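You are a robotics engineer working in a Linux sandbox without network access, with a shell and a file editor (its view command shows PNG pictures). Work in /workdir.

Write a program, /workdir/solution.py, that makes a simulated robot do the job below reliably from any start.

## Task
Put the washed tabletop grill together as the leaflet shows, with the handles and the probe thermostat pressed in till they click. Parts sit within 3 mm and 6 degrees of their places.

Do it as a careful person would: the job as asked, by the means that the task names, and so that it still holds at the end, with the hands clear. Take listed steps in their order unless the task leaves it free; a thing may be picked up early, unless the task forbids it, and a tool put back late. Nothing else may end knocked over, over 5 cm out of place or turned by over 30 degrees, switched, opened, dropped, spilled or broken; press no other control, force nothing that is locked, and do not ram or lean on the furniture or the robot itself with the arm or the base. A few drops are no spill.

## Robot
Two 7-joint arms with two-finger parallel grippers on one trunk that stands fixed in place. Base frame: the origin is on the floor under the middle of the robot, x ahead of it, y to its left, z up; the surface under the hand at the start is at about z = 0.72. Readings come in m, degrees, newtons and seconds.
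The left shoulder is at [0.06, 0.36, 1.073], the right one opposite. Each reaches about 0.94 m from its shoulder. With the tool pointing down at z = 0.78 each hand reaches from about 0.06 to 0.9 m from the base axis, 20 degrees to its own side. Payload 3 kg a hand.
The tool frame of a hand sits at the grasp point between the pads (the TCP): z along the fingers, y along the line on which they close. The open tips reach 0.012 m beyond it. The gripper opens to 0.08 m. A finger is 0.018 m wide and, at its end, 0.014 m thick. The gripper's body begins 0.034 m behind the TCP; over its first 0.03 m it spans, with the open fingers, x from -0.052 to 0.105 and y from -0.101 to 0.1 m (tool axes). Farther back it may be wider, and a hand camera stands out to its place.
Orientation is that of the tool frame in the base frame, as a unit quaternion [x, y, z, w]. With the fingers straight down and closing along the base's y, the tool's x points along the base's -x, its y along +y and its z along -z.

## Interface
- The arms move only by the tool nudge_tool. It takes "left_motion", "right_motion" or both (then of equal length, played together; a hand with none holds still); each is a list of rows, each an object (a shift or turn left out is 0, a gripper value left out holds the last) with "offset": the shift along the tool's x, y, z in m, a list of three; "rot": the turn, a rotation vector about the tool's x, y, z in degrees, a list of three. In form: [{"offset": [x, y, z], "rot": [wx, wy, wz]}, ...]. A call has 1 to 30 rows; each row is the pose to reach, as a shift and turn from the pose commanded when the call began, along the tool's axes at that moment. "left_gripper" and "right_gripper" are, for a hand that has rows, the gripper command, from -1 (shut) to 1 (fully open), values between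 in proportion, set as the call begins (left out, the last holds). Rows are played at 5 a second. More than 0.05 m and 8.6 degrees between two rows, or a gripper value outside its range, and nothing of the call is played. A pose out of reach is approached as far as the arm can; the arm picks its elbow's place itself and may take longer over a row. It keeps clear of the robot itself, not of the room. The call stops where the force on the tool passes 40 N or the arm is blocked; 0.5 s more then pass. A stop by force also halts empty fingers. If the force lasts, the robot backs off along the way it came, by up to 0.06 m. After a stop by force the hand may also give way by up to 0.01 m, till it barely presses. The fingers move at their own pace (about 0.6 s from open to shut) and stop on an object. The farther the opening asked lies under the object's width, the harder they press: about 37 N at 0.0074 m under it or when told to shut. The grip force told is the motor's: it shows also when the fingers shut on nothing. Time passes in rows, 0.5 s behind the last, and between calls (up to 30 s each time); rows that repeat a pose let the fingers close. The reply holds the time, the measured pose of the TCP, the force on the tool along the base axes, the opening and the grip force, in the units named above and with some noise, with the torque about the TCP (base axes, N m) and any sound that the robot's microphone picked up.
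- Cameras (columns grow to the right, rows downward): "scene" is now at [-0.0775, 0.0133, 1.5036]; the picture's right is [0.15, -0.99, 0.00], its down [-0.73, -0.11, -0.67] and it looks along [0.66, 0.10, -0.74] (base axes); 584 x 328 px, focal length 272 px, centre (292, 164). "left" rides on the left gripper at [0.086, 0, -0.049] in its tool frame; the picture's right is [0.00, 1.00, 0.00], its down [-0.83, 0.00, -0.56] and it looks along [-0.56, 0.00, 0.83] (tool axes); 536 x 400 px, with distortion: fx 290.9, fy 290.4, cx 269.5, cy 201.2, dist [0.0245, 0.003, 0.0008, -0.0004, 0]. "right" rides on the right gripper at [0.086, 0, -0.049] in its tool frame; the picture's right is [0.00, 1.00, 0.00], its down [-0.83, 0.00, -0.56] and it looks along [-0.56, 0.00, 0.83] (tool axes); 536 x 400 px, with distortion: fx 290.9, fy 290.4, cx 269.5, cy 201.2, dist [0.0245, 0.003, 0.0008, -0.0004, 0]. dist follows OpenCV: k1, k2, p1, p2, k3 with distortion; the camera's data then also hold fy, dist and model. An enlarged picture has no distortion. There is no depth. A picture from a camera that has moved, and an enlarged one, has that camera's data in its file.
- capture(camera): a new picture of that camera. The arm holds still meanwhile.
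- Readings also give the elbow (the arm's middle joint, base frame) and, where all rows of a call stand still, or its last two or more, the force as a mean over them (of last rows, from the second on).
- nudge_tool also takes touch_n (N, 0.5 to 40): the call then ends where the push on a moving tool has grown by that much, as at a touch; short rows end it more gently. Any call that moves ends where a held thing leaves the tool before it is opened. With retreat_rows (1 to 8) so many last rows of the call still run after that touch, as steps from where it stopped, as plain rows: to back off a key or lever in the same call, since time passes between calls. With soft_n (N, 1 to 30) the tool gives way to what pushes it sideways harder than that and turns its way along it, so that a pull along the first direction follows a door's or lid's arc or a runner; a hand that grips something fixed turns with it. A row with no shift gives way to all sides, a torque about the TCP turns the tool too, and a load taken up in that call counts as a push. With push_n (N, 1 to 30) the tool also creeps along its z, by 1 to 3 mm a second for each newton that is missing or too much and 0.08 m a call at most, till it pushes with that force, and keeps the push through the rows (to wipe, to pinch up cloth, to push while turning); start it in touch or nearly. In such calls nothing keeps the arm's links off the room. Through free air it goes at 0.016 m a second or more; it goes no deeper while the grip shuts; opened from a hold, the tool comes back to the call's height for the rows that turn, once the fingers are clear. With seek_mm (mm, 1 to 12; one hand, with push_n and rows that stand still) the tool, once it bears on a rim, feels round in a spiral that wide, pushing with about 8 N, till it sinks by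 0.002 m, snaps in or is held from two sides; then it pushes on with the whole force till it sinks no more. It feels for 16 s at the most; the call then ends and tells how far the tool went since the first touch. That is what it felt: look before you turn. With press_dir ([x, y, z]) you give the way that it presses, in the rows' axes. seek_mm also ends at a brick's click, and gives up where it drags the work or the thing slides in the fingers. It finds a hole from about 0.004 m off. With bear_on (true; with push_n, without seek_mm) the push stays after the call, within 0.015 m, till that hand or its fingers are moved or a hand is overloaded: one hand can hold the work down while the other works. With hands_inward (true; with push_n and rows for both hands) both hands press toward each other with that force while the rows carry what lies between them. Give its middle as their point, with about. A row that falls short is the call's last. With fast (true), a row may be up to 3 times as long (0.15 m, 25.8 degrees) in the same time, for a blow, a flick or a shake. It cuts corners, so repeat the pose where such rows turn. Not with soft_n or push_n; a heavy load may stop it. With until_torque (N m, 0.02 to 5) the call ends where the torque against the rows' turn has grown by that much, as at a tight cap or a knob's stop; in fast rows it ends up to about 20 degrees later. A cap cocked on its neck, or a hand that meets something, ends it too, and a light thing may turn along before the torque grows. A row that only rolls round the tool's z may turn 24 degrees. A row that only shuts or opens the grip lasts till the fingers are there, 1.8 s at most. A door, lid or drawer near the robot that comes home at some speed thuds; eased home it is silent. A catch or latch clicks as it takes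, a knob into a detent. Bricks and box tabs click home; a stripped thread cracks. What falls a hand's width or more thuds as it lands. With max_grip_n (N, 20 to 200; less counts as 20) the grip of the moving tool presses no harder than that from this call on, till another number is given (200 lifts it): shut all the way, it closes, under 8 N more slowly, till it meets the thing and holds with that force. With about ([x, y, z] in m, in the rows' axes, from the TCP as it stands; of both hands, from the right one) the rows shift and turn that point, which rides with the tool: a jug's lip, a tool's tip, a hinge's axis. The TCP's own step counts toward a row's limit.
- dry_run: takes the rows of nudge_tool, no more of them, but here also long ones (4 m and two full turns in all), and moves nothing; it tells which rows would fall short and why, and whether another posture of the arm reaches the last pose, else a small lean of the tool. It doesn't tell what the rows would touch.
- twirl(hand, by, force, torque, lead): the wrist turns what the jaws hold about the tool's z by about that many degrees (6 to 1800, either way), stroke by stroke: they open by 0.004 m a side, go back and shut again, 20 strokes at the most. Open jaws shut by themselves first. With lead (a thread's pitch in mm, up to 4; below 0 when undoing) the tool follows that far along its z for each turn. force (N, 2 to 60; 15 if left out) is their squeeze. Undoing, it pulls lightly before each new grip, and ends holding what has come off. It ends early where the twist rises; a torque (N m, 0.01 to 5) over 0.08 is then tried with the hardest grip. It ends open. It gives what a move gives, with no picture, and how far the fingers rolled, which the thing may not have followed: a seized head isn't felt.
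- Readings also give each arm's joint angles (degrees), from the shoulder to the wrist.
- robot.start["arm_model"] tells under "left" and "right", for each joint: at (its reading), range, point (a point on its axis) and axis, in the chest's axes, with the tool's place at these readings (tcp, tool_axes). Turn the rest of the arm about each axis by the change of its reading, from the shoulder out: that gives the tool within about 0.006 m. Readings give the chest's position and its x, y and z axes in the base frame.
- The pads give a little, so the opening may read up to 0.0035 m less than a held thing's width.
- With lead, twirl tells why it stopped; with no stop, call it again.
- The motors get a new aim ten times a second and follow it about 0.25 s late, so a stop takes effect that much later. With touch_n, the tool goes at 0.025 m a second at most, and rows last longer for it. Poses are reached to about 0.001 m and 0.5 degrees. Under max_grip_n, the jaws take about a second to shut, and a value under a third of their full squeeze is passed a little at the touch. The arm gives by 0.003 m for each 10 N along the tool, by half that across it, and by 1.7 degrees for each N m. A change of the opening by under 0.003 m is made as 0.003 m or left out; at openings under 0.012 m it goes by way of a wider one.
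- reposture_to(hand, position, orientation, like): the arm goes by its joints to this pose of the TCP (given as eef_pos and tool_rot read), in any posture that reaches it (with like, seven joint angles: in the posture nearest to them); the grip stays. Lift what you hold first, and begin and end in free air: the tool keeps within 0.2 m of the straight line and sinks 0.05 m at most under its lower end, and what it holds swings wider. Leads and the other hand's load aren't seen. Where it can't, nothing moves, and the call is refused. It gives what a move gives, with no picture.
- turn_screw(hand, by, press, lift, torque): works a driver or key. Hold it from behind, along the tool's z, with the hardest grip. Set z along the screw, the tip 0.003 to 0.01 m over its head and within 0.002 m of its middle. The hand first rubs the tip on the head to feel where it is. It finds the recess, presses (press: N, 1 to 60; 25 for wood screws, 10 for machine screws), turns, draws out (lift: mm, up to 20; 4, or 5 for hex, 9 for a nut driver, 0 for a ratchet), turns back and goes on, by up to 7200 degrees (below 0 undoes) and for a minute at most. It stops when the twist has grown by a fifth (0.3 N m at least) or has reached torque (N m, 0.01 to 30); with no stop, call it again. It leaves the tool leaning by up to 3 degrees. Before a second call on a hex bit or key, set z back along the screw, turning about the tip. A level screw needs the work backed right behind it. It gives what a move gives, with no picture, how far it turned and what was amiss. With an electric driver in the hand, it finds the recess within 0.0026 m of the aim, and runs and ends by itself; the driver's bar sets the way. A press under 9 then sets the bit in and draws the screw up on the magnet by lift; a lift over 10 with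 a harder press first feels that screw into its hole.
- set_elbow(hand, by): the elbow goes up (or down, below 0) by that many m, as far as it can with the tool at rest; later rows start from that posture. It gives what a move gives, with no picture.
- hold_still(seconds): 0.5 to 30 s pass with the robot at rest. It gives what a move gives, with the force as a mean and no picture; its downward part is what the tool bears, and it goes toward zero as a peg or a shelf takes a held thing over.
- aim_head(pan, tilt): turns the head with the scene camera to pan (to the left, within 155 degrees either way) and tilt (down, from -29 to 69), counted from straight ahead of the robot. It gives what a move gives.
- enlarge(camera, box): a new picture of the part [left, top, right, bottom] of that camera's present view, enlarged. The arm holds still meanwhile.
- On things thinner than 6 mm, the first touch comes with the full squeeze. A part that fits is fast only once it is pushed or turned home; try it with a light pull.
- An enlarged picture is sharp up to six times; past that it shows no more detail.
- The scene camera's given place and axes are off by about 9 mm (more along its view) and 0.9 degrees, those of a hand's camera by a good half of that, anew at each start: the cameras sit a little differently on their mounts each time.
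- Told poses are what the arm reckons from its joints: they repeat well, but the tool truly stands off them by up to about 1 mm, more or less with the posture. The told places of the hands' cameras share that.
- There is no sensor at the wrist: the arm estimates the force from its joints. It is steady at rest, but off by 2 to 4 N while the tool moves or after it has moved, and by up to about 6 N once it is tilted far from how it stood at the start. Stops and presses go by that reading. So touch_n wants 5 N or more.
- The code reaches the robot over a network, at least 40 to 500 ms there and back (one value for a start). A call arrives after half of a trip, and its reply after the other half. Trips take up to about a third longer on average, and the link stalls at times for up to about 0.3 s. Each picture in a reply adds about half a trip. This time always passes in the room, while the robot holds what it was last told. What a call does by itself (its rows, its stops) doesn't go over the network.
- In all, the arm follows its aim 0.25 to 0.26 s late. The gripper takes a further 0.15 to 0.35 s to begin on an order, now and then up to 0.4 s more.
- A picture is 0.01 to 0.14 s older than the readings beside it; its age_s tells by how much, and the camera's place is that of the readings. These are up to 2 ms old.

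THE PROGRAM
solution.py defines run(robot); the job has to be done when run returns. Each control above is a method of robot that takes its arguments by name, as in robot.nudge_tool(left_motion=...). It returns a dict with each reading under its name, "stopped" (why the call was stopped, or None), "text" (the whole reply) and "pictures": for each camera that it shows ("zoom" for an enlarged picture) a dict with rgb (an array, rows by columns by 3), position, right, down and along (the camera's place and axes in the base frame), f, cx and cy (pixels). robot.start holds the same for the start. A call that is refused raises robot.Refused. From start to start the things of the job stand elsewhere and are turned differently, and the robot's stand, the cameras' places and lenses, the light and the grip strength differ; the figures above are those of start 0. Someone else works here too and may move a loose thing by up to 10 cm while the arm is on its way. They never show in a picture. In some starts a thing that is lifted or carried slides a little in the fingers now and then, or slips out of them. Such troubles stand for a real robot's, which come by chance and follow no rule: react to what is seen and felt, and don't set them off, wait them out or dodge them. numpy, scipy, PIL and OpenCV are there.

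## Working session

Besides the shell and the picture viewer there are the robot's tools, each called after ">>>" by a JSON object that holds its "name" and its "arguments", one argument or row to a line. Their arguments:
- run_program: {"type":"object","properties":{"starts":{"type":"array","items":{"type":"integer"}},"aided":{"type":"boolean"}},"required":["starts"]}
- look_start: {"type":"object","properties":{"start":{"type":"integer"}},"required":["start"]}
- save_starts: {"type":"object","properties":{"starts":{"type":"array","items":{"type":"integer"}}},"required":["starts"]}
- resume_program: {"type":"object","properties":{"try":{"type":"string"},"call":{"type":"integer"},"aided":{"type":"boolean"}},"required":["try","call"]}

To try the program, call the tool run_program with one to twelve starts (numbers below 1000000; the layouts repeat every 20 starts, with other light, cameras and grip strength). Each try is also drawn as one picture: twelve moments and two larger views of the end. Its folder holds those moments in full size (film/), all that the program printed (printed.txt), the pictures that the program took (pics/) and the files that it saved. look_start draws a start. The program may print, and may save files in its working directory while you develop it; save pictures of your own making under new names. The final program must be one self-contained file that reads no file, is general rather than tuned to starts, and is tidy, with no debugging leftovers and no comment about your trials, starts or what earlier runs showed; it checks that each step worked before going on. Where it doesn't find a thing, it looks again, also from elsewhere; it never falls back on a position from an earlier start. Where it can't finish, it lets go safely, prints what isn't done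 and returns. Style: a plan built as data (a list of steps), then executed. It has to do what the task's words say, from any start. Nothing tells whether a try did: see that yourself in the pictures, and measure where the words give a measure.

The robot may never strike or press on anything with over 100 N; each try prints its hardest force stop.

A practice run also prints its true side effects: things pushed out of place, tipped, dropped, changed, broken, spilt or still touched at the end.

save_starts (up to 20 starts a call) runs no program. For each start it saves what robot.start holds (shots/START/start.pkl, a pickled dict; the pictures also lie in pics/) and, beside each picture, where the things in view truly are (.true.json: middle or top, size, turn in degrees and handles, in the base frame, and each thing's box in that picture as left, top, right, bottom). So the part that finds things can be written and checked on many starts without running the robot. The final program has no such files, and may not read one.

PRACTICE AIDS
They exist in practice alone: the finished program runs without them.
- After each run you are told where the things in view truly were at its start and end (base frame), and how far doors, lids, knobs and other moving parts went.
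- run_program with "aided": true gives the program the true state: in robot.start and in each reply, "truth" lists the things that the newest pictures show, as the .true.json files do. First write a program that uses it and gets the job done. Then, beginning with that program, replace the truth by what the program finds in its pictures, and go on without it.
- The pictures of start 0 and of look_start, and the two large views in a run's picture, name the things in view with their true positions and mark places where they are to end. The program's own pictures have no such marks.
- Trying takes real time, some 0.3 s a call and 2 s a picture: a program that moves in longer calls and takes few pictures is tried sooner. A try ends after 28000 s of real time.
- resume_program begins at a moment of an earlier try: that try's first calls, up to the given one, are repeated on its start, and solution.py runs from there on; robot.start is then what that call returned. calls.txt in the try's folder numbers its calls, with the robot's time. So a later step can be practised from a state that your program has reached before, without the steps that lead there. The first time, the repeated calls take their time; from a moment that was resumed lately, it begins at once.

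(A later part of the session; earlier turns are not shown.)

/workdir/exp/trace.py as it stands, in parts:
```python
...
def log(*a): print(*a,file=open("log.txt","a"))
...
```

```bash
cd /workdir && for r in runs/02[568]_start* runs/030_start*; do python3 - $r <<'E'
import re,sys
t=open(sys.argv[1]+'/log.txt').read()
m=re.findall(r'measure_seat_warmer (\S+) .*in housing \[(.*?)\]',t)
g=re.findall(r'measure_seat_guard (\S+) .*in housing \[(.*?)\]',t)
if m:
    f=lambda s:' '.join('%5.1f'%float(x) for x in s.split()[:2])
    k=t.rfind('STEP 14'); m0=re.findall(r'measure_seat_warmer (\S+) .*in housing \[(.*?)\]',t[:k])
    lean=[x[1].split()[3] for x in g[-4:] if abs(float(x[1].split()[1]))>100][-2:]
    print(sys.argv[1][5:],'first',f(m0[-1][1]) if m0 else '','last',f(m[-1][1]),lean)
E
done; sed -n '/def pinch_upright/,/def withdraw/p' src/i_job.py | grep -n "2.7\|4.6"
```

```text
025_start113 first  43.5   0.4 last  43.2   0.7 ['1.3', '-2.4']
025_start114 first  43.9   0.8 last  43.4   0.7 ['2.2', '-1.9']
025_start115 first  42.4  -1.0 last  43.2  -1.0 ['1.4', '-2.2']
025_start116 first  43.3   1.0 last  42.9   1.3 ['2.4', '-2.2']
025_start117 first  42.6   1.3 last  42.5   2.0 ['1.3', '-4.1']
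025_start118 first  42.7  -0.2 last  42.5   0.0 ['2.', '-3.3']
025_start119 first  43.3  -0.9 last  42.8  -1.1 ['3.2', '-2.8']
025_start121 first  42.0   0.2 last  42.6   0.3 ['2.', '-2.6']
025_start123 first  43.5  -0.3 last  43.2  -0.4 ['3.2', '-2.3']
025_start124 first  42.5  -1.4 last  42.6  -2.2 ['3.3', '-1.4']
025_start127 first  42.9   0.2 last  42.7  -0.2 ['1.9', '-2.1']
025_start128 first  43.1   1.3 last  43.1   1.5 ['1.6', '-2.5']
026_start129 first  43.3  -0.6 last  43.1  -0.3 ['1.6', '-2.7']
026_start130 first  42.9   0.7 last  42.7  -0.0 ['3.2', '-1.1']
026_start131 first  41.8   0.0 last  42.9   0.7 ['1.8', '-3.1']
026_start132 first  42.5   1.0 last  42.4   1.7 ['0.8', '-4.3']
026_start133 first  42.7  -0.7 last  43.2  -0.6 ['1.7', '-2.8']
026_start134 first  44.1   0.1 last  43.7  -0.2 ['2.5', '-1.5']
026_start136 first  42.9   0.5 last  43.1   0.6 ['2.6', '-2.1']
026_start137 first  43.4  -0.4 last  43.8   1.8 ['3.3', '3.5']
026_start138 first  41.6  -1.0 last  41.3  -1.3 ['2.9', '-1.8']
026_start139 first  43.0   0.6 last  43.2   0.5 ['2.2', '-2.3']
026_start140 first  42.3  -0.7 last  42.8  -0.3 ['1.3', '-3.4']
028_start135 first  43.5   0.3 last  43.4   0.4 ['1.9', '-2.2']
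028_start141 first  42.6  -0.2 last  43.0  -0.2 ['2.8', '-2.2']
028_start142 first  45.4  -1.7 last  42.2  -1.9 ['4.4', '0.4']
028_start143 first  43.0  -0.3 last  42.8  -0.3 ['2.4', '-2.3']
028_start144 first  43.0  -0.5 last  42.9  -0.5 ['1.9', '-2.8']
028_start145 first  41.2   1.3 last  41.2   1.3 ['1.5', '-2.']
028_start146 first  42.2   0.3 last  42.3   0.4 ['2.1', '-2.']
028_start147 first  43.9   0.2 last  43.6   0.7 ['-0.4', '-4.1']
028_start148 first  43.9   1.0 last  43.9   1.1 ['2.3', '-2.5']
028_start149 first  42.9  -0.2 last  43.2   0.1 ['1.8', '-3.1']
028_start150 first  42.7   0.8 last  42.5   0.9 ['2.5', '-1.7']
028_start151 first  43.7   0.8 last  43.3   0.7 ['2.8', '-2.3']
030_start152 first  43.7   0.6 last  43.5   0.6 ['2.6', '-2.3']
030_start153 first  42.6   1.3 last  42.8   1.6 ['2.8', '-2.5']
030_start154 first  43.0  -0.6 last  43.7  -0.5 ['2.6', '-1.7']
030_start155 first  42.1  -0.1 last  42.2  -0.2 ['2.1', '-2.1']
030_start156 first  44.9   0.4 last  44.1   0.5 ['2.7', '-2.']
030_start157 first  42.9   1.3 last  42.9   2.3 ['1.', '-4.']
030_start158 first  44.2   0.2 last  44.0   0.6 ['-4.6', '-4.8']
030_start159 first  44.1   0.6 last  44.3   0.8 ['2.7', '-2.4']
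030_start160 first  43.8  -0.3 last  44.2   0.1 ['0.3', '-3.']
030_start161 first  43.8  -0.0 last  42.9  -0.8 ['3.7', '-1.4']
030_start162 first  43.2  -0.8 last  42.7  -0.9 ['1.6', '-2.5']
030_start163 first  42.1  -0.3 last  42.0   0.6 ['0.6', '-3.7']
22:        if found.score < 0.6 or (lean(found.pose) < 4.6 if place.wall else aside < 2.7 * MM):
```

```bash
cd /workdir && sed -i 's/else aside < 2.7 \* MM/else aside < 2.1 * MM/' src/i_job.py && grep -c "aside < 2.1" src/i_job.py && cat src/a_head.py && sed -n 75,228p src/g_bench.py
```

```text
1
"""Assembles the tabletop grill shown on the leaflet.

Every part is known by its shape. The hand cameras find it on the table, measure it in the fingers and measure the
place where it belongs; the steps of the leaflet are the list PLAN at the end of this file.
Lengths are in metres and angles in degrees, except that shapes and their places are given in millimetres.
"""
import copy
import functools
import itertools
import re
from dataclasses import dataclass, field

import cv2
import numpy as np
from scipy.linalg import block_diag, eigh
from scipy.ndimage import gaussian_filter1d
from scipy.spatial.transform import Rotation

MM = 0.001
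X, Y, Z = np.eye(3)
OPEN = 80.0             # the widest opening of a hand, mm
TABLE_HEIGHT = 0.72


class Trouble(Exception):
    """A step did not go as planned."""


class Lost(Trouble):
    """A part is not where it should be."""

    def __init__(self, part, how):
        super().__init__("the %s %s" % (part.kind.name, how))
        self.part = part


# ---------------------------------------------------------------------------------------------------------- poses

def turn(x=0.0, y=0.0, z=0.0):
    """The pose of a pure turn, given as a rotation vector in degrees."""
    pose = np.eye(4)
    pose[:3, :3] = cv2.Rodrigues(np.radians([float(x), float(y), float(z)]))[0]
    return pose


def shift(x=0.0, y=0.0, z=0.0):
    pose = np.eye(4)
    pose[:3, 3] = x, y, z
    return pose


def mm(x=0.0, y=0.0, z=0.0):
    return shift(x * MM, y * MM, z * MM)


def inv(pose):
    out = np.eye(4)
    out[:3, :3] = pose[:3, :3].T
    out[:3, 3] = -pose[:3, :3].T @ pose[:3, 3]
    return out


def apply(pose, points):
    return np.asarray(points) @ pose[:3, :3].T + pose[:3, 3]


def unit(v):
    return v / np.maximum(np.linalg.norm(v, axis=-1, keepdims=True), 1e-12)


def as_pose(step):
    """The pose for six numbers: a shift and a rotation vector in radians."""
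    return shift(*step[:3]) @ turn(*np.degrees(step[3:6]))


def as_step(pose):
    return np.r_[pose[:3, 3], Rotation.from_matrix(pose[:3, :3]).as_rotvec()]


def apart(a, b):
    """The distance and the angle between two poses."""
    step = as_step(inv(a) @ b)
    return np.linalg.norm(step[:3]), np.degrees(np.linalg.norm(step[3:]))


def heading(pose):
    return np.degrees(np.arctan2(pose[1, 0], pose[0, 0]))


def lean(pose):
    return np.degrees(np.arccos(np.clip(abs(pose[2, 2]), 0, 1)))


def spread(x, y, z, roll, pitch, yaw, about=np.eye(4)):
    """How far a pose may be off: millimetres along, and degrees round, the axes of a frame given in that pose."""
    axes, point = about[:3, :3], about[:3, 3]
    steps = np.block([[axes, np.cross(point, axes.T).T], [np.zeros((3, 3)), axes]])
    return steps * np.r_[np.array([x, y, z]) * MM, np.radians([roll, pitch, yaw])]


def around(centre, radius):
    """Points that span the room round a centre."""
    return np.array(centre) + radius * np.vstack([np.eye(3), -np.eye(3)]) * (1, 1, 0.4)


def turns(*angles, axis=Z):
    return [turn(*axis * angle) for angle in angles]


DOWN = turn(y=180)


    if not colours:
        return False
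    colour, (darkest, brightest, most_coloured) = np.median(colours, 0), kind.tone
    return darkest < colour.mean() < brightest and np.ptp(colour) / max(colour.max(), 0.5) < most_coloured


class Bench:
    """What is known of the table: where the housing stands and where the parts are."""

    def __init__(self, housing):
        self.housing = housing
        self.table = housing        # where the housing stood at first
        self.parts = []
        self.lost = []              # parts that are to be looked for near where they were last known
        self.haunts = []            # the kind, pose and place wherever a part has been or was to go
        self.holders = []           # the room of parts that have stood in holders or on pegs
        self.stands = []            # the holders that are big enough to be in the fingers' way
        self.misses = []            # the kind, spot, arm and hold of each grasp that failed

    def bodies(self, but=None):
        return [(HOUSING, self.housing)] + [part.body for part in self.parts if part is not but]

    def room(self, bodies, but=None, most=0.02):
        return room_between(bodies, self.bodies(but) + [(SURROUNDINGS, self.table), (TOP, self.table)], most)

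    def missing(self, kind):
        return kind.count - sum(part.kind is kind for part in self.parts)

    def loose(self, kind):
        return [part for part in self.parts if part.kind is kind and not part.seated]

    def neighbours(self, part, distance):
        """The loose parts that stand within a distance of a part, the nearest first."""
        rooms = {other: room_between([part.body], [other.body], distance)
                 for other in self.parts if other is not part and not other.seated}
        return sorted((other for other in rooms if rooms[other] < distance), key=rooms.get)

    def is_urgent(self, part):
        """Whether a part lies in the housing, or is a guard that leans on another or that others may lean on."""
        inside = np.all(np.abs(apply(inv(self.housing), part.middle)[:2]) < (0.1, 0.16))
        return inside or bool(part.kind.sway) and (lean(part.pose) > 12 or len(self.neighbours(part, 0.032)) > 1)

    def leave(self, part):
        """Takes note of where a part is taken from."""
        self.haunts.append((part.kind, part.pose, part.place))
        standing = lean(part.pose) < 8 and abs(part.pose[2, 3] - self.table[2, 3]) < 12 * MM
        if standing and part.kind is HANDLE:
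            self.stands.append((STAND, part.pose))
        if standing and part.kind in (CHUTE, INSULATOR) and part.place is None:
            self.holders.append(part.body)

    def lose(self, part):
        if part in self.parts:
            self.parts.remove(part)
            self.lost.append(part)
            self.haunts.append((part.kind, part.pose, part.place))

    def add(self, kind, pose):
        """Takes note of a part that has been found, in the stead of the nearest lost one."""
        part = Part(kind, pose, self.place_at(kind, pose))
        self.parts.append(part)
        lost = [other for other in self.lost if other.kind is kind]
        if lost:
            self.lost.remove(min(lost, key=lambda other: np.linalg.norm(other.middle - part.middle)))

    def place_at(self, kind, pose):
        """The place in which a part with this pose is, or into which it had begun to go, if there is one."""
        for other, haunt, place in self.haunts[::-1]:
            off = apply(pose, kind.shape.middle) - apply(haunt, kind.shape.middle)
            if other is kind and np.linalg.norm(off - Z * np.clip(off[2], 0, 8 * MM)) < 15 * MM:
                return place
        return None

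    def has_fallen_into(self, part, seat):
        """Whether a loose part lies as it should in a seat into which it is meant to fall."""
        offs = [apart(part.pose @ twin, self.housing @ seat.pose) for twin in part.kind.twins]
        return part.place is seat and seat.drop > 5 and any(off < 2 * MM and angle < 4 for off, angle in offs)

    def misses_at(self, part):
        """The arms and holds with which grasps have failed where a part is taken to be."""
        return [(arm, hold) for kind, spot, arm, hold in self.misses
                if kind is part.kind and np.linalg.norm(spot - part.middle) < 12 * MM]

    def plausible(self, kind, pose, views):
        """Whether a part not yet known may be at a pose: in a place, or with the right tone, room and a support."""
        shape, middle = kind.shape, apply(pose, kind.shape.middle)
        if any(np.linalg.norm(middle - part.middle) < 12 * MM for part in self.parts if part.kind is kind):
            return False
        low = apply(pose, shape.frame)[:, 2].min() < self.table[2, 3] + 25 * MM
        return bool(self.place_at(kind, pose)) or (
            has_tone(kind, pose, views, self.bodies()) and self.room([(shape, mm(z=3) @ pose)]) > -4 * MM
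            and (low or room_between([(shape, mm(z=-6) @ pose)], self.bodies()) < 2 * MM))

    def levels_at(self, spot):
        """The heights above the table, in millimetres, of the tops on which something may lie round a spot."""
        if np.any(np.abs(apply(inv(self.housing), spot)[:2]) > (0.16, 0.22)):
            return [4]
        return [4, 67] if any(part.kind is PLATE and part.seated for part in self.parts) else [4, 40, 60]

    def refit(self, part, views):
        """Measures a loose part anew: it may have been shifted or, if it is a guard, have leant over in its slot."""
        shape = part.kind.shape
        doubt, wider = spread(1.5, 1.5, 1, 1, 1, 1.5, upright_at(shape, part.pose)), (3, 3, 1, 1, 1, 3)
        if part.kind.sway:
            doubt, wider = spread(1.5, 0.8, 1, 3, 0.1, 1, mm(z=7)), (2, 1.5, 1, 2.5, 1, 2)
        return best_fit(shape, part.pose, views, doubt, wider, self.bodies(part))

    def candidates(self, kind, views, levels):
        """Fits of a kind's shape to the likeliest places in the views, where it would rest on tops at the levels."""
        shape, fits = kind.shape, []
        for view, rest, level in itertools.product(views, kind.rests, levels):
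            rest = shift(*-apply(rest, shape.middle)[:2]) @ rest
            sweep = 360 / sum((rest @ twin @ inv(rest))[2, 2] > 0.99 for twin in kind.twins)
            centre = view.ground(view.centre, self.table[2, 3] + level * MM)[0]
            radius = 0.4 * np.linalg.norm(view.pose[:3, 3] - centre) * view.size[0] / view.focal
            poses = (pose for pose in search(view, shape, rest, centre, radius, kind.grid, sweep, 80)
                     if self.plausible(kind, pose, views))
            for pose in itertools.islice(poses, 3 + 2 * kind.count):
                about = upright_at(shape, pose)
                for start in [pose, pose @ about @ turn(z=180) @ inv(about)][:1 + (sweep > 180)]:
                    doubt = spread(2, 2, 3, 2.5, 2.5, 2, upright_at(shape, start))
                    fits.append(self.discount(kind, fit(shape, start, views, doubt, self.bodies())))
        return fits

    def fallen(self, part, views, levels, falls):
        """Fits of a lost part near its last pose, where it may have come to lie tipped by one of the falls."""
        kind, shape, fits = part.kind, part.kind.shape, []
        radius, sweep = (0.05, 30) if kind.sway else (0.1, 360)
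        for view, fall, level in itertools.product(views[0 if kind.sway else -2:], falls, levels + [20]):
            rest = shift(*-apply(fall, shape.middle)[:2], -apply(fall, shape.frame)[:, 2].min()) @ fall
            centre = np.r_[part.middle[:2], self.table[2, 3] + level * MM]
            poses = search(view, shape, turn(z=heading(part.pose)) @ rest, centre, radius, kind.grid, sweep, 20)
            for pose in itertools.islice((pose for pose in poses if self.plausible(kind, pose, views)), 3):
                doubt = spread(1.5, 1.5, 6, 4, 4, 2, along_ray(shape, pose, view))
                fits.append(fit(shape, pose, views, doubt, self.bodies()))
        return [self.polish(kind, found.pose, views) for found in sorted(fits, reverse=True)[:12]]

    def polish(self, kind, pose, views):
        """Fits a kind's shape again and again, for as long as that does good."""
        fits = [Fit(pose, -1.0)]
        while len(fits) < 2 or fits[-1].score > fits[-2].score + 0.02:
            pose, free = fits[-1].pose, 1 if len(fits) < 2 or kind.sway else 2.5
            doubt = spread(free, free, free, 3, 3, 2, upright_at(kind.shape, pose))
            fits.append(self.discount(kind, fit(kind.shape, pose, views, doubt, self.bodies())))
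        return max(fits)

    def discount(self, kind, found):
        """Lowers the score of a find where grasps have failed, or which rests on one view or on parallel edges only."""
        found.score += kind.faint
        found.score -= 0.04 * len(self.misses_at(Part(kind, found.pose))) + 0.12 * (found.views < 2)
        found.score -= 0.5 * max(0.5 - found.all_round, 0)
        return found
```

```bash
cd /workdir && cat src/[a-y]_*.py > tmp/final.py && python3 -m pyflakes tmp/final.py 2>&1 | head; grep -n -i "start\b\|trial\|run [0-9]\|debug\|open(\|pickle\|truth\|print(\|TODO\|was seen\|earlier" tmp/final.py | cut -c1-150; python3 - <<'E'
import ast,re
s=open('/workdir/tmp/final.py').read(); t=ast.parse(s)
names=[n.name for n in ast.walk(t) if isinstance(n,(ast.FunctionDef,ast.ClassDef))]
names+=[x.id for n in t.body if isinstance(n,ast.Assign) for tg in n.targets for x in ast.walk(tg) if isinstance(x,ast.Name)]
names+=[a.asname or a.name for n in t.body if isinstance(n,(ast.Import,ast.ImportFrom)) for a in n.names]
print('unused',[n for n in set(names) if len(re.findall(r'\b%s\b'%re.escape(n),s))<2]); print(len(s.split('\n')),max(map(len,s.split('\n'))))
E
```

```text
python3.13: No module named pyflakes
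642:    start, trust = pose, np.linalg.inv(doubt @ doubt.T)
645:        matrix, vector = trust.copy(), -trust @ as_step(inv(start) @ pose)
747:    mount, start, factor, pads_show = pad_view.mount, pose, 1.0, False
759:        state = np.concatenate([as_step(inv(start) @ pose), as_step(mount), [factor - 1]]
786:        self.first = View(robot.start["pictures"][name])
814:        self.reply = robot.start
815:        model = robot.start["arm_model"][name]
816:        chest = shift(*robot.start["chest position"])
817:        chest[:3, :3] = np.array(robot.start["chest axes"]).T
1014:    def swing(self, tool, start, end):
1018:        level = tool @ self.grip @ inv(self.hold.tip(start))
1019:        path = [level @ self.hold.tip(share) @ inv(self.grip) for share in np.linspace(start, end, 8)]
1028:        start, goal = self.solve(self.pose), self.solve(pose)
1031:        start = self.angles if start is None else start
1034:        first, last = (inv(self.forward(angles)[0]) @ end for angles, end in ((start, self.pose), (goal, pose)))
1037:            between = self.forward(start + (goal - start) * share)[0]
1377:                for start in [pose, pose @ about @ turn(z=180) @ inv(about)][:1 + (sweep > 180)]:
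1378:                    doubt = spread(2, 2, 3, 2.5, 2.5, 2, upright_at(shape, start))
1379:                    fits.append(self.discount(kind, fit(shape, start, views, doubt, self.bodies())))
1519:        trial = copy.copy(bench)
1520:        trial.parts = [each for each in bench.parts if each is not other] + [Part(other.kind, pose)]
1521:        return plan_moves(trial, arms, part, seat, stops_for(trial, part))[0] < np.inf
2143:        print("A splash guard or the bun warmer may sit a little off its place.")
2153:                print("The %s hand is not clear, since %s." % (arm.name, trouble))
2194:        print("Stopped, since %s. Not done: %s." % (trouble, ", ".join(undone) or "the last look at the loose parts"))
unused ['__lt__']
2196 120
```

```bash
cd /workdir && for r in runs/028_start* runs/030_start*; do echo -n "$(basename $r | cut -c10-):$(grep -c 'clicked True' $r/log.txt) "; done; echo; cp -r src tmp/src_031; ./mk
```

```text
135:3 141:3 142:3 143:3 144:3 145:2 146:3 147:3 148:3 149:3 150:3 151:3 152:3 153:3 154:3 155:3 156:3 157:3 158:3 159:3 160:3 161:3 162:3 163:3 
```

>>> {"name": "run_program", "arguments": {
  "starts": [164,165,166,167,168,169,170,171,172,173,174,175]
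}}

```text
start 164: the program ran to its end; ended at 989 s after 550 calls; force stops 0; side effects: none; picture: runs/031_start164/film.png
truly, at the start (base frame, m): grill housing middle [0.565, 0.115, 0.751], turned -90.0 degrees; cooking plate middle [0.495, 0.505, 0.739], turned -108.0 degrees; heat reflector middle [0.665, 0.449, 0.735], turned -108.0 degrees; insulator middle [0.545, -0.111, 0.739], turned -87.0 degrees; insulator middle [0.643, -0.066, 0.728], turned -10.0 degrees; insulator middle [0.55, -0.197, 0.739], turned -87.0 degrees; insulator middle [0.552, -0.24, 0.739], turned -87.0 degrees; heating element middle [0.685, -0.189, 0.737], turned -87.0 degrees; grease chute middle [0.555, -0.289, 0.739], turned -87.0 degrees; grease cup middle [0.433, -0.249, 0.739], turned 15.0 degrees; bun warmer middle [0.573, -0.342, 0.736], turned 3.0 degrees; long splash guard middle [0.766, 0.077, 0.759], turned -91.0 degrees; sloped splash guard middle [0.741, 0.078, 0.759], turned -91.0 degrees; sloped splash guard middle [0.716, 0.078, 0.759], turned -91.0 degrees; carrying handle middle [0.602, -0.14, 0.751], turned 3.0 degrees; carrying handle middle [0.608, -0.25, 0.751], turned 3.0 degrees
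truly, at the end (base frame, m): grill housing middle [0.566, 0.114, 0.751], turned -89.0 degrees; cooking plate middle [0.565, 0.115, 0.79], turned -90.0 degrees; heat reflector middle [0.566, 0.113, 0.767], turned -89.0 degrees; insulator middle [0.51, 0.208, 0.773], turned 62.0 degrees; insulator middle [0.512, 0.018, 0.773], turned -142.0 degrees; heating element middle [0.566, 0.115, 0.771], turned -89.0 degrees; grease chute middle [0.478, 0.114, 0.771], turned -89.0 degrees; grease cup middle [0.493, 0.114, 0.743], turned -89.0 degrees; bun warmer middle [0.608, 0.116, 0.826], turned 90.0 degrees; long splash guard middle [0.657, 0.114, 0.799], turned -89.0 degrees; sloped splash guard middle [0.57, 0.242, 0.799], turned 1.0 degrees; sloped splash guard middle [0.571, -0.013, 0.799], turned 1.0 degrees; carrying handle middle [0.565, 0.267, 0.782], turned -89.0 degrees; carrying handle middle [0.568, -0.039, 0.782], turned -89.0 degrees; probe thermostat middle [0.451, 0.025, 0.748], turned -89.0 degrees; plate drying board middle [0.574, 0.479, 0.723], turned -108.0 degrees

start 165: the program ran to its end; ended at 1064 s after 590 calls; force stops 0; side effects: none; picture: runs/031_start165/film.png
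truly, at the start (base frame, m): grill housing middle [0.515, 0.065, 0.751], turned -90.0 degrees; cooking plate middle [0.435, 0.406, 0.739], turned -86.0 degrees; heat reflector middle [0.649, 0.468, 0.735], turned -86.0 degrees; insulator middle [0.483, -0.137, 0.739], turned 88.0 degrees; insulator middle [0.512, -0.194, 0.739], turned -172.0 degrees; insulator middle [0.5, -0.236, 0.739], turned -90.0 degrees; insulator middle [0.5, -0.279, 0.739], turned -90.0 degrees; heating element middle [0.68, -0.376, 0.734], turned 92.0 degrees; grease chute middle [0.513, -0.323, 0.739], turned 85.0 degrees; grease cup middle [0.406, -0.282, 0.739], turned -130.0 degrees; bun warmer middle [0.47, -0.439, 0.733], turned 18.0 degrees; long splash guard middle [0.698, 0.068, 0.759], turned -89.0 degrees; sloped splash guard middle [0.673, 0.067, 0.759], turned -89.0 degrees; sloped splash guard middle [0.648, 0.066, 0.759], turned -89.0 degrees; carrying handle middle [0.555, -0.182, 0.751], turned 0.0 degrees; carrying handle middle [0.555, -0.292, 0.751], turned 0.0 degrees
truly, at the end (base frame, m): grill housing middle [0.517, 0.067, 0.751], turned -90.0 degrees; cooking plate middle [0.517, 0.066, 0.79], turned -90.0 degrees; heat reflector middle [0.516, 0.067, 0.767], turned -91.0 degrees; insulator middle [0.462, 0.162, 0.773], turned -89.0 degrees; insulator middle [0.571, -0.029, 0.773], turned -168.0 degrees; insulator middle [0.572, 0.162, 0.773], turned -93.0 degrees; heating element middle [0.518, 0.066, 0.771], turned -90.0 degrees; grease chute middle [0.428, 0.067, 0.771], turned 90.0 degrees; grease cup middle [0.443, 0.067, 0.743], turned -90.0 degrees; bun warmer middle [0.558, 0.066, 0.826], turned 90.0 degrees; long splash guard middle [0.607,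 0.066, 0.799], turned -90.0 degrees; sloped splash guard middle [0.522, 0.194, 0.799], turned 0.0 degrees; sloped splash guard middle [0.52, -0.064, 0.799], turned 0.0 degrees; carrying handle middle [0.518, 0.22, 0.782], turned -90.0 degrees; carrying handle middle [0.516, -0.086, 0.782], turned -90.0 degrees; probe thermostat middle [0.399, -0.02, 0.748], turned -90.0 degrees

start 166: the program ran to its end; ended at 1257 s after 664 calls; force stops 0; side effects: none; picture: runs/031_start166/film.png
truly, at the start (base frame, m): grill housing middle [0.565, 0.215, 0.751], turned -90.0 degrees; cooking plate middle [0.458, 0.583, 0.739], turned -93.0 degrees; heat reflector middle [0.636, 0.575, 0.735], turned -93.0 degrees; insulator middle [0.55, 0.0, 0.739], turned -90.0 degrees; insulator middle [0.55, -0.043, 0.739], turned -90.0 degrees; insulator middle [0.476, 0.043, 0.728], turned -176.0 degrees; insulator middle [0.55, -0.129, 0.739], turned -90.0 degrees; heating element middle [0.686, -0.085, 0.737], turned -90.0 degrees; grease chute middle [0.55, -0.178, 0.739], turned -90.0 degrees; grease cup middle [0.433, -0.124, 0.739], turned 115.0 degrees; bun warmer middle [0.574, -0.316, 0.73], turned -5.0 degrees; long splash guard middle [0.765, 0.229, 0.759], turned -91.0 degrees; sloped splash guard middle [0.74, 0.229, 0.759], turned -91.0 degrees; sloped splash guard middle [0.715, 0.23, 0.759], turned -91.0 degrees; carrying handle middle [0.605, -0.032, 0.751], turned 0.0 degrees; carrying handle middle [0.605, -0.142, 0.751], turned 0.0 degrees
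truly, at the end (base frame, m): grill housing middle [0.565, 0.215, 0.751], turned -90.0 degrees; cooking plate middle [0.565, 0.214, 0.79], turned -90.0 degrees; heat reflector middle [0.566, 0.215, 0.767], turned -90.0 degrees; insulator middle [0.619, 0.12, 0.773], turned -131.0 degrees; heating element middle [0.565, 0.215, 0.771], turned -90.0 degrees; grease chute middle [0.476, 0.215, 0.771], turned -90.0 degrees; grease cup middle [0.492, 0.216, 0.743], turned -90.0 degrees; bun warmer middle [0.607, 0.215, 0.826], turned -90.0 degrees; long splash guard middle [0.656, 0.215, 0.799], turned -90.0 degrees; sloped splash guard middle [0.569, 0.342, 0.799], turned 0.0 degrees; sloped splash guard middle [0.57, 0.087, 0.799], turned 0.0 degrees; carrying handle middle [0.565, 0.062, 0.782], turned -90.0 degrees; carrying handle middle [0.565, 0.368, 0.782], turned 90.0 degrees; probe thermostat middle [0.448, 0.127, 0.748], turned -90.0 degrees; plate drying board middle [0.541, 0.579, 0.723], turned -93.0 degrees

start 167: the program ran to its end; ended at 952 s after 528 calls; force stops 0; side effects: none; picture: runs/031_start167/film.png
truly, at the start (base frame, m): grill housing middle [0.565, 0.165, 0.751], turned -90.0 degrees; cooking plate middle [0.493, 0.541, 0.739], turned -92.0 degrees; heat reflector middle [0.66, 0.564, 0.735], turned -93.0 degrees; insulator middle [0.569, -0.038, 0.739], turned 21.0 degrees; insulator middle [0.538, -0.18, 0.739], turned 22.0 degrees; insulator middle [0.55, -0.136, 0.739], turned -90.0 degrees; insulator middle [0.533, -0.041, 0.739], turned 37.0 degrees; heating element middle [0.686, -0.136, 0.737], turned -90.0 degrees; grease chute middle [0.432, 0.006, 0.733], turned 68.0 degrees; grease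 cup middle [0.454, -0.175, 0.739], turned -90.0 degrees; bun warmer middle [0.565, -0.282, 0.736], turned 0.0 degrees; long splash guard middle [0.764, 0.161, 0.759], turned -93.0 degrees; sloped splash guard middle [0.739, 0.163, 0.759], turned -93.0 degrees; sloped splash guard middle [0.714, 0.164, 0.759], turned -93.0 degrees; carrying handle middle [0.605, -0.082, 0.751], turned 0.0 degrees; carrying handle middle [0.605, -0.192, 0.751], turned 0.0 degrees
truly, at the end (base frame, m): grill housing middle [0.565, 0.165, 0.751], turned -90.0 degrees; cooking plate middle [0.565, 0.165, 0.79], turned -90.0 degrees; heat reflector middle [0.564, 0.166, 0.767], turned -90.0 degrees; insulator middle [0.51, 0.07, 0.773], turned -111.0 degrees; insulator middle [0.509, 0.26, 0.773], turned -163.0 degrees; heating element middle [0.566, 0.164, 0.771], turned -90.0 degrees; grease chute middle [0.475, 0.165, 0.771], turned 90.0 degrees; grease cup middle [0.492, 0.165, 0.743], turned -90.0 degrees; bun warmer middle [0.609, 0.164, 0.826], turned 90.0 degrees; long splash guard middle [0.655, 0.166, 0.799], turned -90.0 degrees; sloped splash guard middle [0.569, 0.292, 0.799], turned 0.0 degrees; sloped splash guard middle [0.57, 0.035, 0.799], turned 0.0 degrees; carrying handle middle [0.565, 0.318, 0.782], turned 90.0 degrees; carrying handle middle [0.565, 0.012, 0.782], turned -90.0 degrees; probe thermostat middle [0.448, 0.077, 0.748], turned -90.0 degrees; plate drying board middle [0.576, 0.538, 0.723], turned -92.0 degrees

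start 168: the program ran to its end; ended at 1149 s after 599 calls; force stops 0; side effects: none; picture: runs/031_start168/film.png
truly, at the start (base frame, m): grill housing middle [0.565, 0.265, 0.751], turned -90.0 degrees; cooking plate middle [0.488, 0.607, 0.739], turned -86.0 degrees; heat reflector middle [0.701, 0.61, 0.735], turned 93.0 degrees; insulator middle [0.504, 0.089, 0.728], turned 178.0 degrees; insulator middle [0.535, 0.012, 0.739], turned 86.0 degrees; insulator middle [0.55, -0.036, 0.739], turned -90.0 degrees; insulator middle [0.55, -0.079, 0.739], turned -90.0 degrees; heating element middle [0.694, -0.046, 0.737], turned 103.0 degrees; grease chute middle [0.55, -0.128, 0.739], turned -90.0 degrees; grease cup middle [0.454, -0.075, 0.739], turned -90.0 degrees; bun warmer middle [0.565, -0.182, 0.736], turned 0.0 degrees; long splash guard middle [0.755, 0.305, 0.759], turned -84.0 degrees; sloped splash guard middle [0.73, 0.302, 0.759], turned -84.0 degrees; sloped splash guard middle [0.705, 0.3, 0.759], turned -84.0 degrees; carrying handle middle [0.605, 0.018, 0.751], turned 0.0 degrees; carrying handle middle [0.605, -0.092, 0.751], turned 0.0 degrees
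truly, at the end (base frame, m): grill housing middle [0.565, 0.265, 0.751], turned -90.0 degrees; cooking plate middle [0.566, 0.263, 0.79], turned -90.0 degrees; heat reflector middle [0.565, 0.264, 0.767], turned -90.0 degrees; insulator middle [0.51, 0.169, 0.773], turned 173.0 degrees; heating element middle [0.565, 0.264, 0.771], turned -90.0 degrees; grease chute middle [0.477, 0.265, 0.771], turned -90.0 degrees; grease cup middle [0.492, 0.265, 0.743], turned -90.0 degrees; bun warmer middle [0.609, 0.264, 0.826], turned 90.0 degrees; long splash guard middle [0.656, 0.264, 0.799], turned -90.0 degrees; sloped splash guard middle [0.57, 0.392, 0.799], turned 0.0 degrees; sloped splash guard middle [0.571, 0.137, 0.799], turned 0.0 degrees; carrying handle middle [0.565, 0.418, 0.782], turned 90.0 degrees; carrying handle middle [0.565, 0.112, 0.782], turned -90.0 degrees; probe thermostat middle [0.448, 0.177, 0.748], turned -90.0 degrees; plate drying board middle [0.571, 0.613, 0.723], turned -86.0 degrees

start 169: the program ran to its end; ended at 983 s after 521 calls; force stops 0; side effects: none; picture: runs/031_start169/film.png
truly, at the start (base frame, m): grill housing middle [0.565, 0.215, 0.751], turned -90.0 degrees; cooking plate middle [0.481, 0.562, 0.739], turned -98.0 degrees; heat reflector middle [0.659, 0.538, 0.735], turned -98.0 degrees; insulator middle [0.55, 0.0, 0.739], turned -90.0 degrees; insulator middle [0.55, -0.043, 0.739], turned -90.0 degrees; insulator middle [0.531, -0.092, 0.739], turned 52.0 degrees; insulator middle [0.55, -0.129, 0.739], turned -90.0 degrees; heating element middle [0.686, -0.086, 0.737], turned -90.0 degrees; grease chute middle [0.55, -0.178, 0.739], turned -90.0 degrees; grease cup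 middle [0.454, -0.125, 0.739], turned -90.0 degrees; bun warmer middle [0.565, -0.232, 0.736], turned 0.0 degrees; long splash guard middle [0.758, 0.18, 0.759], turned -97.0 degrees; sloped splash guard middle [0.733, 0.183, 0.759], turned -97.0 degrees; sloped splash guard middle [0.708, 0.186, 0.759], turned -97.0 degrees; carrying handle middle [0.605, -0.032, 0.751], turned 0.0 degrees; carrying handle middle [0.605, -0.142, 0.751], turned 0.0 degrees
truly, at the end (base frame, m): grill housing middle [0.565, 0.215, 0.751], turned -90.0 degrees; cooking plate middle [0.564, 0.215, 0.79], turned -90.0 degrees; heat reflector middle [0.566, 0.215, 0.767], turned -90.0 degrees; insulator middle [0.511, 0.311, 0.773], turned -71.0 degrees; heating element middle [0.567, 0.214, 0.771], turned -90.0 degrees; grease chute middle [0.477, 0.216, 0.771], turned -89.0 degrees; grease cup middle [0.492, 0.216, 0.743], turned -90.0 degrees; bun warmer middle [0.609, 0.216, 0.826], turned -90.0 degrees; long splash guard middle [0.656, 0.214, 0.799], turned -90.0 degrees; sloped splash guard middle [0.571, 0.343, 0.799], turned 0.0 degrees; sloped splash guard middle [0.571, 0.087, 0.799], turned 0.0 degrees; carrying handle middle [0.565, 0.368, 0.782], turned 90.0 degrees; carrying handle middle [0.565, 0.062, 0.782], turned 90.0 degrees; probe thermostat middle [0.448, 0.127, 0.748], turned -90.0 degrees; plate drying board middle [0.564, 0.551, 0.723], turned -98.0 degrees

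start 170: the program ran to its end; ended at 994 s after 501 calls; force stops 0; side effects: none; picture: runs/031_start170/film.png
truly, at the start (base frame, m): grill housing middle [0.665, 0.165, 0.751], turned -90.0 degrees; cooking plate middle [0.595, 0.54, 0.739], turned -90.0 degrees; heat reflector middle [0.774, 0.539, 0.735], turned -90.0 degrees; insulator middle [0.65, -0.05, 0.739], turned -90.0 degrees; insulator middle [0.65, -0.093, 0.739], turned -90.0 degrees; insulator middle [0.665, -0.136, 0.739], turned -14.0 degrees; insulator middle [0.65, -0.179, 0.739], turned -90.0 degrees; heating element middle [0.832, -0.197, 0.734], turned -175.0 degrees; grease chute middle [0.65, -0.228, 0.739], turned -90.0 degrees; grease cup middle [0.533, -0.177, 0.739], turned 132.0 degrees; bun warmer middle [0.698, -0.337, 0.733], turned 156.0 degrees; long splash guard middle [0.861, 0.119, 0.759], turned -90.0 degrees; sloped splash guard middle [0.836, 0.119, 0.759], turned -90.0 degrees; sloped splash guard middle [0.811, 0.119, 0.759], turned -90.0 degrees; carrying handle middle [0.705, -0.082, 0.751], turned 0.0 degrees; carrying handle middle [0.705, -0.192, 0.751], turned 0.0 degrees
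truly, at the end (base frame, m): grill housing middle [0.665, 0.165, 0.751], turned -90.0 degrees; cooking plate middle [0.666, 0.164, 0.79], turned -91.0 degrees; heat reflector middle [0.665, 0.164, 0.767], turned -90.0 degrees; insulator middle [0.719, 0.07, 0.773], turned -177.0 degrees; insulator middle [0.72, 0.259, 0.773], turned 96.0 degrees; insulator middle [0.61, 0.26, 0.773], turned 155.0 degrees; heating element middle [0.665, 0.165, 0.771], turned -90.0 degrees; grease chute middle [0.575, 0.166, 0.771], turned -90.0 degrees; grease cup middle [0.592, 0.165, 0.743], turned -90.0 degrees; bun warmer middle [0.708, 0.165, 0.826], turned -90.0 degrees; long splash guard middle [0.756, 0.164, 0.799], turned -90.0 degrees; sloped splash guard middle [0.671, 0.293, 0.799], turned 0.0 degrees; sloped splash guard middle [0.67, 0.037, 0.799], turned 0.0 degrees; carrying handle middle [0.665, 0.318, 0.782], turned 90.0 degrees; carrying handle middle [0.665, 0.012, 0.782], turned 90.0 degrees; probe thermostat middle [0.548, 0.077, 0.748], turned -90.0 degrees

start 171: the program ran to its end; ended at 1101 s after 529 calls; force stops 0; side effects: none; picture: runs/031_start171/film.png
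truly, at the start (base frame, m): grill housing middle [0.665, 0.115, 0.751], turned -90.0 degrees; cooking plate middle [0.592, 0.535, 0.739], turned -111.0 degrees; heat reflector middle [0.786, 0.436, 0.735], turned -95.0 degrees; insulator middle [0.697, -0.113, 0.739], turned 45.0 degrees; insulator middle [0.746, -0.074, 0.733], turned 20.0 degrees; insulator middle [0.679, -0.195, 0.739], turned -89.0 degrees; insulator middle [0.68, -0.238, 0.739], turned -89.0 degrees; heating element middle [0.815, -0.193, 0.737], turned -89.0 degrees; grease chute middle [0.68, -0.287, 0.739], turned -89.0 degrees; grease cup middle [0.584, -0.235, 0.739], turned -89.0 degrees; bun warmer middle [0.696, -0.34, 0.736], turned 1.0 degrees; long splash guard middle [0.861, 0.062, 0.759], turned -96.0 degrees; sloped splash guard middle [0.836, 0.064, 0.759], turned -96.0 degrees; sloped splash guard middle [0.811, 0.067, 0.759], turned -96.0 degrees; carrying handle middle [0.734, -0.14, 0.751], turned 1.0 degrees; carrying handle middle [0.735, -0.25, 0.751], turned 1.0 degrees
truly, at the end (base frame, m): grill housing middle [0.665, 0.115, 0.751], turned -90.0 degrees; cooking plate middle [0.666, 0.115, 0.79], turned -90.0 degrees; heat reflector middle [0.664, 0.114, 0.767], turned -90.0 degrees; insulator middle [0.72, 0.21, 0.773], turned 66.0 degrees; insulator middle [0.72, 0.02, 0.773], turned -44.0 degrees; insulator middle [0.611, 0.21, 0.773], turned 116.0 degrees; insulator middle [0.61, 0.02, 0.773], turned 54.0 degrees; heating element middle [0.667, 0.114, 0.771], turned -90.0 degrees; grease chute middle [0.577, 0.115, 0.771], turned -90.0 degrees; grease cup middle [0.592, 0.115, 0.743], turned -90.0 degrees; bun warmer middle [0.709, 0.116, 0.826], turned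 -90.0 degrees; long splash guard middle [0.755, 0.115, 0.799], turned -90.0 degrees; sloped splash guard middle [0.67, 0.243, 0.799], turned 0.0 degrees; sloped splash guard middle [0.671, -0.013, 0.799], turned 0.0 degrees; carrying handle middle [0.666, -0.038, 0.782], turned -90.0 degrees; carrying handle middle [0.665, 0.268, 0.782], turned -90.0 degrees

start 172: the program ran to its end; ended at 677 s after 281 calls; force stops 0; side effects: none; picture: runs/031_start172/film.png
truly, at the start (base frame, m): grill housing middle [0.615, 0.115, 0.751], turned -90.0 degrees; cooking plate middle [0.531, 0.475, 0.739], turned -94.0 degrees; heat reflector middle [0.71, 0.463, 0.735], turned -94.0 degrees; insulator middle [0.592, -0.123, 0.739], turned -90.0 degrees; insulator middle [0.573, -0.07, 0.728], turned 177.0 degrees; insulator middle [0.481, -0.045, 0.733], turned -165.0 degrees; insulator middle [0.625, -0.161, 0.739], turned -11.0 degrees; heating element middle [0.754, -0.186, 0.737], turned -86.0 degrees; grease chute middle [0.625, -0.288, 0.739], turned -86.0 degrees; grease cup middle [0.526, -0.242, 0.739], turned -86.0 degrees; bun warmer middle [0.644, -0.341, 0.736], turned 4.0 degrees; long splash guard middle [0.808, 0.134, 0.759], turned -95.0 degrees; sloped splash guard middle [0.783, 0.136, 0.759], turned -95.0 degrees; sloped splash guard middle [0.758, 0.138, 0.759], turned -95.0 degrees; carrying handle middle [0.67, -0.139, 0.751], turned 4.0 degrees; carrying handle middle [0.677, -0.249, 0.751], turned 4.0 degrees
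truly, at the end (base frame, m): grill housing middle [0.615, 0.115, 0.751], turned -90.0 degrees; cooking plate middle [0.531, 0.475, 0.739], turned -94.0 degrees; heat reflector middle [0.615, 0.114, 0.767], turned -90.0 degrees; insulator middle [0.56, 0.21, 0.773], turned 80.0 degrees; insulator middle [0.573, -0.07, 0.728], turned 177.0 degrees; insulator middle [0.67, 0.21, 0.773], turned -113.0 degrees; insulator middle [0.669, 0.02, 0.773], turned 162.0 degrees; heating element middle [0.754, -0.186, 0.737], turned -86.0 degrees; grease chute middle [0.526, 0.115, 0.771], turned -90.0 degrees; grease cup middle [0.526, -0.242, 0.739], turned -86.0 degrees; bun warmer middle [0.644, -0.341, 0.736], turned 4.0 degrees; long splash guard middle [0.808, 0.134, 0.759], turned -95.0 degrees; sloped splash guard middle [0.783, 0.136, 0.759], turned -95.0 degrees; sloped splash guard middle [0.758, 0.138, 0.759], turned -95.0 degrees; carrying handle middle [0.67, -0.139, 0.751], turned 4.0 degrees; carrying handle middle [0.677, -0.249, 0.751], turned 4.0 degrees
Stopped, since the insulator is not where it was. Not done: insulator, heating element, cooking plate, carrying handle, carrying handle, sloped splash guard, sloped splash guard, long splash guard, bun warmer, probe thermostat, grease cup.

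start 173: the program ran to its end; ended at 1183 s after 559 calls; force stops 0; side effects: none; picture: runs/031_start173/film.png
truly, at the start (base frame, m): grill housing middle [0.515, 0.215, 0.751], turned -90.0 degrees; cooking plate middle [0.39, 0.621, 0.738], turned 84.0 degrees; heat reflector middle [0.626, 0.54, 0.735], turned -79.0 degrees; insulator middle [0.457, -0.206, 0.739], turned -45.0 degrees; insulator middle [0.515, -0.014, 0.739], turned -145.0 degrees; insulator middle [0.415, -0.196, 0.739], turned 72.0 degrees; insulator middle [0.606, -0.197, 0.739], turned 167.0 degrees; heating element middle [0.636, -0.086, 0.737], turned -90.0 degrees; grease chute middle [0.527, -0.223, 0.739], turned -58.0 degrees; grease cup middle [0.404, -0.125, 0.739], turned -90.0 degrees; bun warmer middle [0.492, -0.323, 0.73], turned -166.0 degrees; long splash guard middle [0.71, 0.233, 0.759], turned -89.0 degrees; sloped splash guard middle [0.685, 0.232, 0.759], turned -89.0 degrees; sloped splash guard middle [0.66, 0.232, 0.759], turned -89.0 degrees; carrying handle middle [0.555, -0.032, 0.751], turned 0.0 degrees; carrying handle middle [0.555, -0.142, 0.751], turned 0.0 degrees
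truly, at the end (base frame, m): grill housing middle [0.515, 0.215, 0.751], turned -90.0 degrees; cooking plate middle [0.515, 0.215, 0.79], turned -89.0 degrees; heat reflector middle [0.516, 0.215, 0.767], turned -90.0 degrees; insulator middle [0.46, 0.119, 0.773], turned -87.0 degrees; heating element middle [0.517, 0.214, 0.771], turned -90.0 degrees; grease chute middle [0.427, 0.215, 0.771], turned -90.0 degrees; grease cup middle [0.442, 0.216, 0.743], turned -90.0 degrees; bun warmer middle [0.559, 0.215, 0.826], turned -90.0 degrees; long splash guard middle [0.605, 0.214, 0.799], turned -90.0 degrees; sloped splash guard middle [0.521, 0.088, 0.799], turned 0.0 degrees; sloped splash guard middle [0.52, 0.343, 0.799], turned 0.0 degrees; carrying handle middle [0.515, 0.368, 0.782], turned 90.0 degrees; carrying handle middle [0.515, 0.062, 0.782], turned -90.0 degrees; probe thermostat middle [0.398, 0.127, 0.748], turned -90.0 degrees; plate drying board middle [0.508, 0.54, 0.723], turned -92.0 degrees

start 174: the program ran to its end; ended at 1202 s after 708 calls; force stops 0; side effects: none; picture: runs/031_start174/film.png
truly, at the start (base frame, m): grill housing middle [0.665, 0.115, 0.751], turned -90.0 degrees; cooking plate middle [0.618, 0.492, 0.739], turned -90.0 degrees; heat reflector middle [0.797, 0.492, 0.735], turned -90.0 degrees; insulator middle [0.591, -0.071, 0.733], turned -86.0 degrees; insulator middle [0.65, -0.143, 0.739], turned -90.0 degrees; insulator middle [0.609, -0.308, 0.739], turned -169.0 degrees; insulator middle [0.724, -0.313, 0.739], turned -69.0 degrees; heating element middle [0.786, -0.186, 0.737], turned -90.0 degrees; grease chute middle [0.54, -0.307, 0.739], turned -136.0 degrees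; grease cup middle [0.554, -0.225, 0.739], turned -90.0 degrees; bun warmer middle [0.671, -0.379, 0.733], turned -176.0 degrees; long splash guard middle [0.863, 0.122, 0.759], turned -90.0 degrees; sloped splash guard middle [0.838, 0.122, 0.759], turned -90.0 degrees; sloped splash guard middle [0.813, 0.122, 0.759], turned -90.0 degrees; carrying handle middle [0.705, -0.132, 0.751], turned 0.0 degrees; carrying handle middle [0.705, -0.242, 0.751], turned 0.0 degrees
truly, at the end (base frame, m): grill housing middle [0.665, 0.115, 0.751], turned -90.0 degrees; cooking plate middle [0.665, 0.114, 0.79], turned -90.0 degrees; heat reflector middle [0.664, 0.115, 0.767], turned -90.0 degrees; insulator middle [0.72, 0.21, 0.773], turned 68.0 degrees; insulator middle [0.61, 0.21, 0.773], turned 54.0 degrees; heating element middle [0.666, 0.115, 0.771], turned -90.0 degrees; grease cup middle [0.592, 0.116, 0.743], turned -90.0 degrees; bun warmer middle [0.708, 0.117, 0.826], turned 90.0 degrees; long splash guard middle [0.756, 0.113, 0.799], turned -90.0 degrees; sloped splash guard middle [0.67, 0.243, 0.799], turned 0.0 degrees; sloped splash guard middle [0.67, -0.012, 0.799], turned 0.0 degrees; carrying handle middle [0.665, 0.268, 0.782], turned -90.0 degrees; carrying handle middle [0.665, -0.038, 0.782], turned -90.0 degrees; probe thermostat middle [0.548, 0.027, 0.748], turned -90.0 degrees; plate drying board middle [0.701, 0.492, 0.723], turned -90.0 degrees

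start 175: the program ran to its end; ended at 1169 s after 599 calls; force stops 0; side effects: none; picture: runs/031_start175/film.png
truly, at the start (base frame, m): grill housing middle [0.665, 0.265, 0.751], turned -90.0 degrees; cooking plate middle [0.611, 0.642, 0.739], turned -95.0 degrees; heat reflector middle [0.789, 0.628, 0.735], turned -95.0 degrees; insulator middle [0.627, 0.051, 0.739], turned 140.0 degrees; insulator middle [0.636, -0.038, 0.739], turned 98.0 degrees; insulator middle [0.67, -0.039, 0.739], turned -100.0 degrees; insulator middle [0.657, -0.079, 0.739], turned -86.0 degrees; heating element middle [0.84, -0.138, 0.734], turned 94.0 degrees; grease chute middle [0.66, -0.128, 0.739], turned -86.0 degrees; grease cup middle [0.561, -0.082, 0.739], turned -86.0 degrees; bun warmer middle [0.653, -0.243, 0.733], turned -151.0 degrees; long splash guard middle [0.853, 0.307, 0.759], turned -88.0 degrees; sloped splash guard middle [0.828, 0.306, 0.759], turned -88.0 degrees; sloped splash guard middle [0.803, 0.305, 0.759], turned -88.0 degrees; carrying handle middle [0.705, 0.022, 0.751], turned 4.0 degrees; carrying handle middle [0.713, -0.088, 0.751], turned 4.0 degrees
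truly, at the end (base frame, m): grill housing middle [0.665, 0.265, 0.751], turned -90.0 degrees; cooking plate middle [0.665, 0.263, 0.79], turned -90.0 degrees; heat reflector middle [0.665, 0.264, 0.767], turned -90.0 degrees; heating element middle [0.666, 0.264, 0.771], turned -90.0 degrees; grease chute middle [0.575, 0.264, 0.771], turned -90.0 degrees; grease cup middle [0.592, 0.265, 0.743], turned -90.0 degrees; bun warmer middle [0.71, 0.266, 0.826], turned 90.0 degrees; long splash guard middle [0.755, 0.264, 0.799], turned -90.0 degrees; sloped splash guard middle [0.669, 0.392, 0.799], turned 0.0 degrees; sloped splash guard middle [0.671, 0.138, 0.799], turned 0.0 degrees; carrying handle middle [0.665, 0.418, 0.782], turned 90.0 degrees; carrying handle middle [0.665, 0.112, 0.782], turned -90.0 degrees; probe thermostat middle [0.548, 0.177, 0.748], turned -90.0 degrees; plate drying board middle [0.694, 0.636, 0.723], turned -95.0 degrees
```

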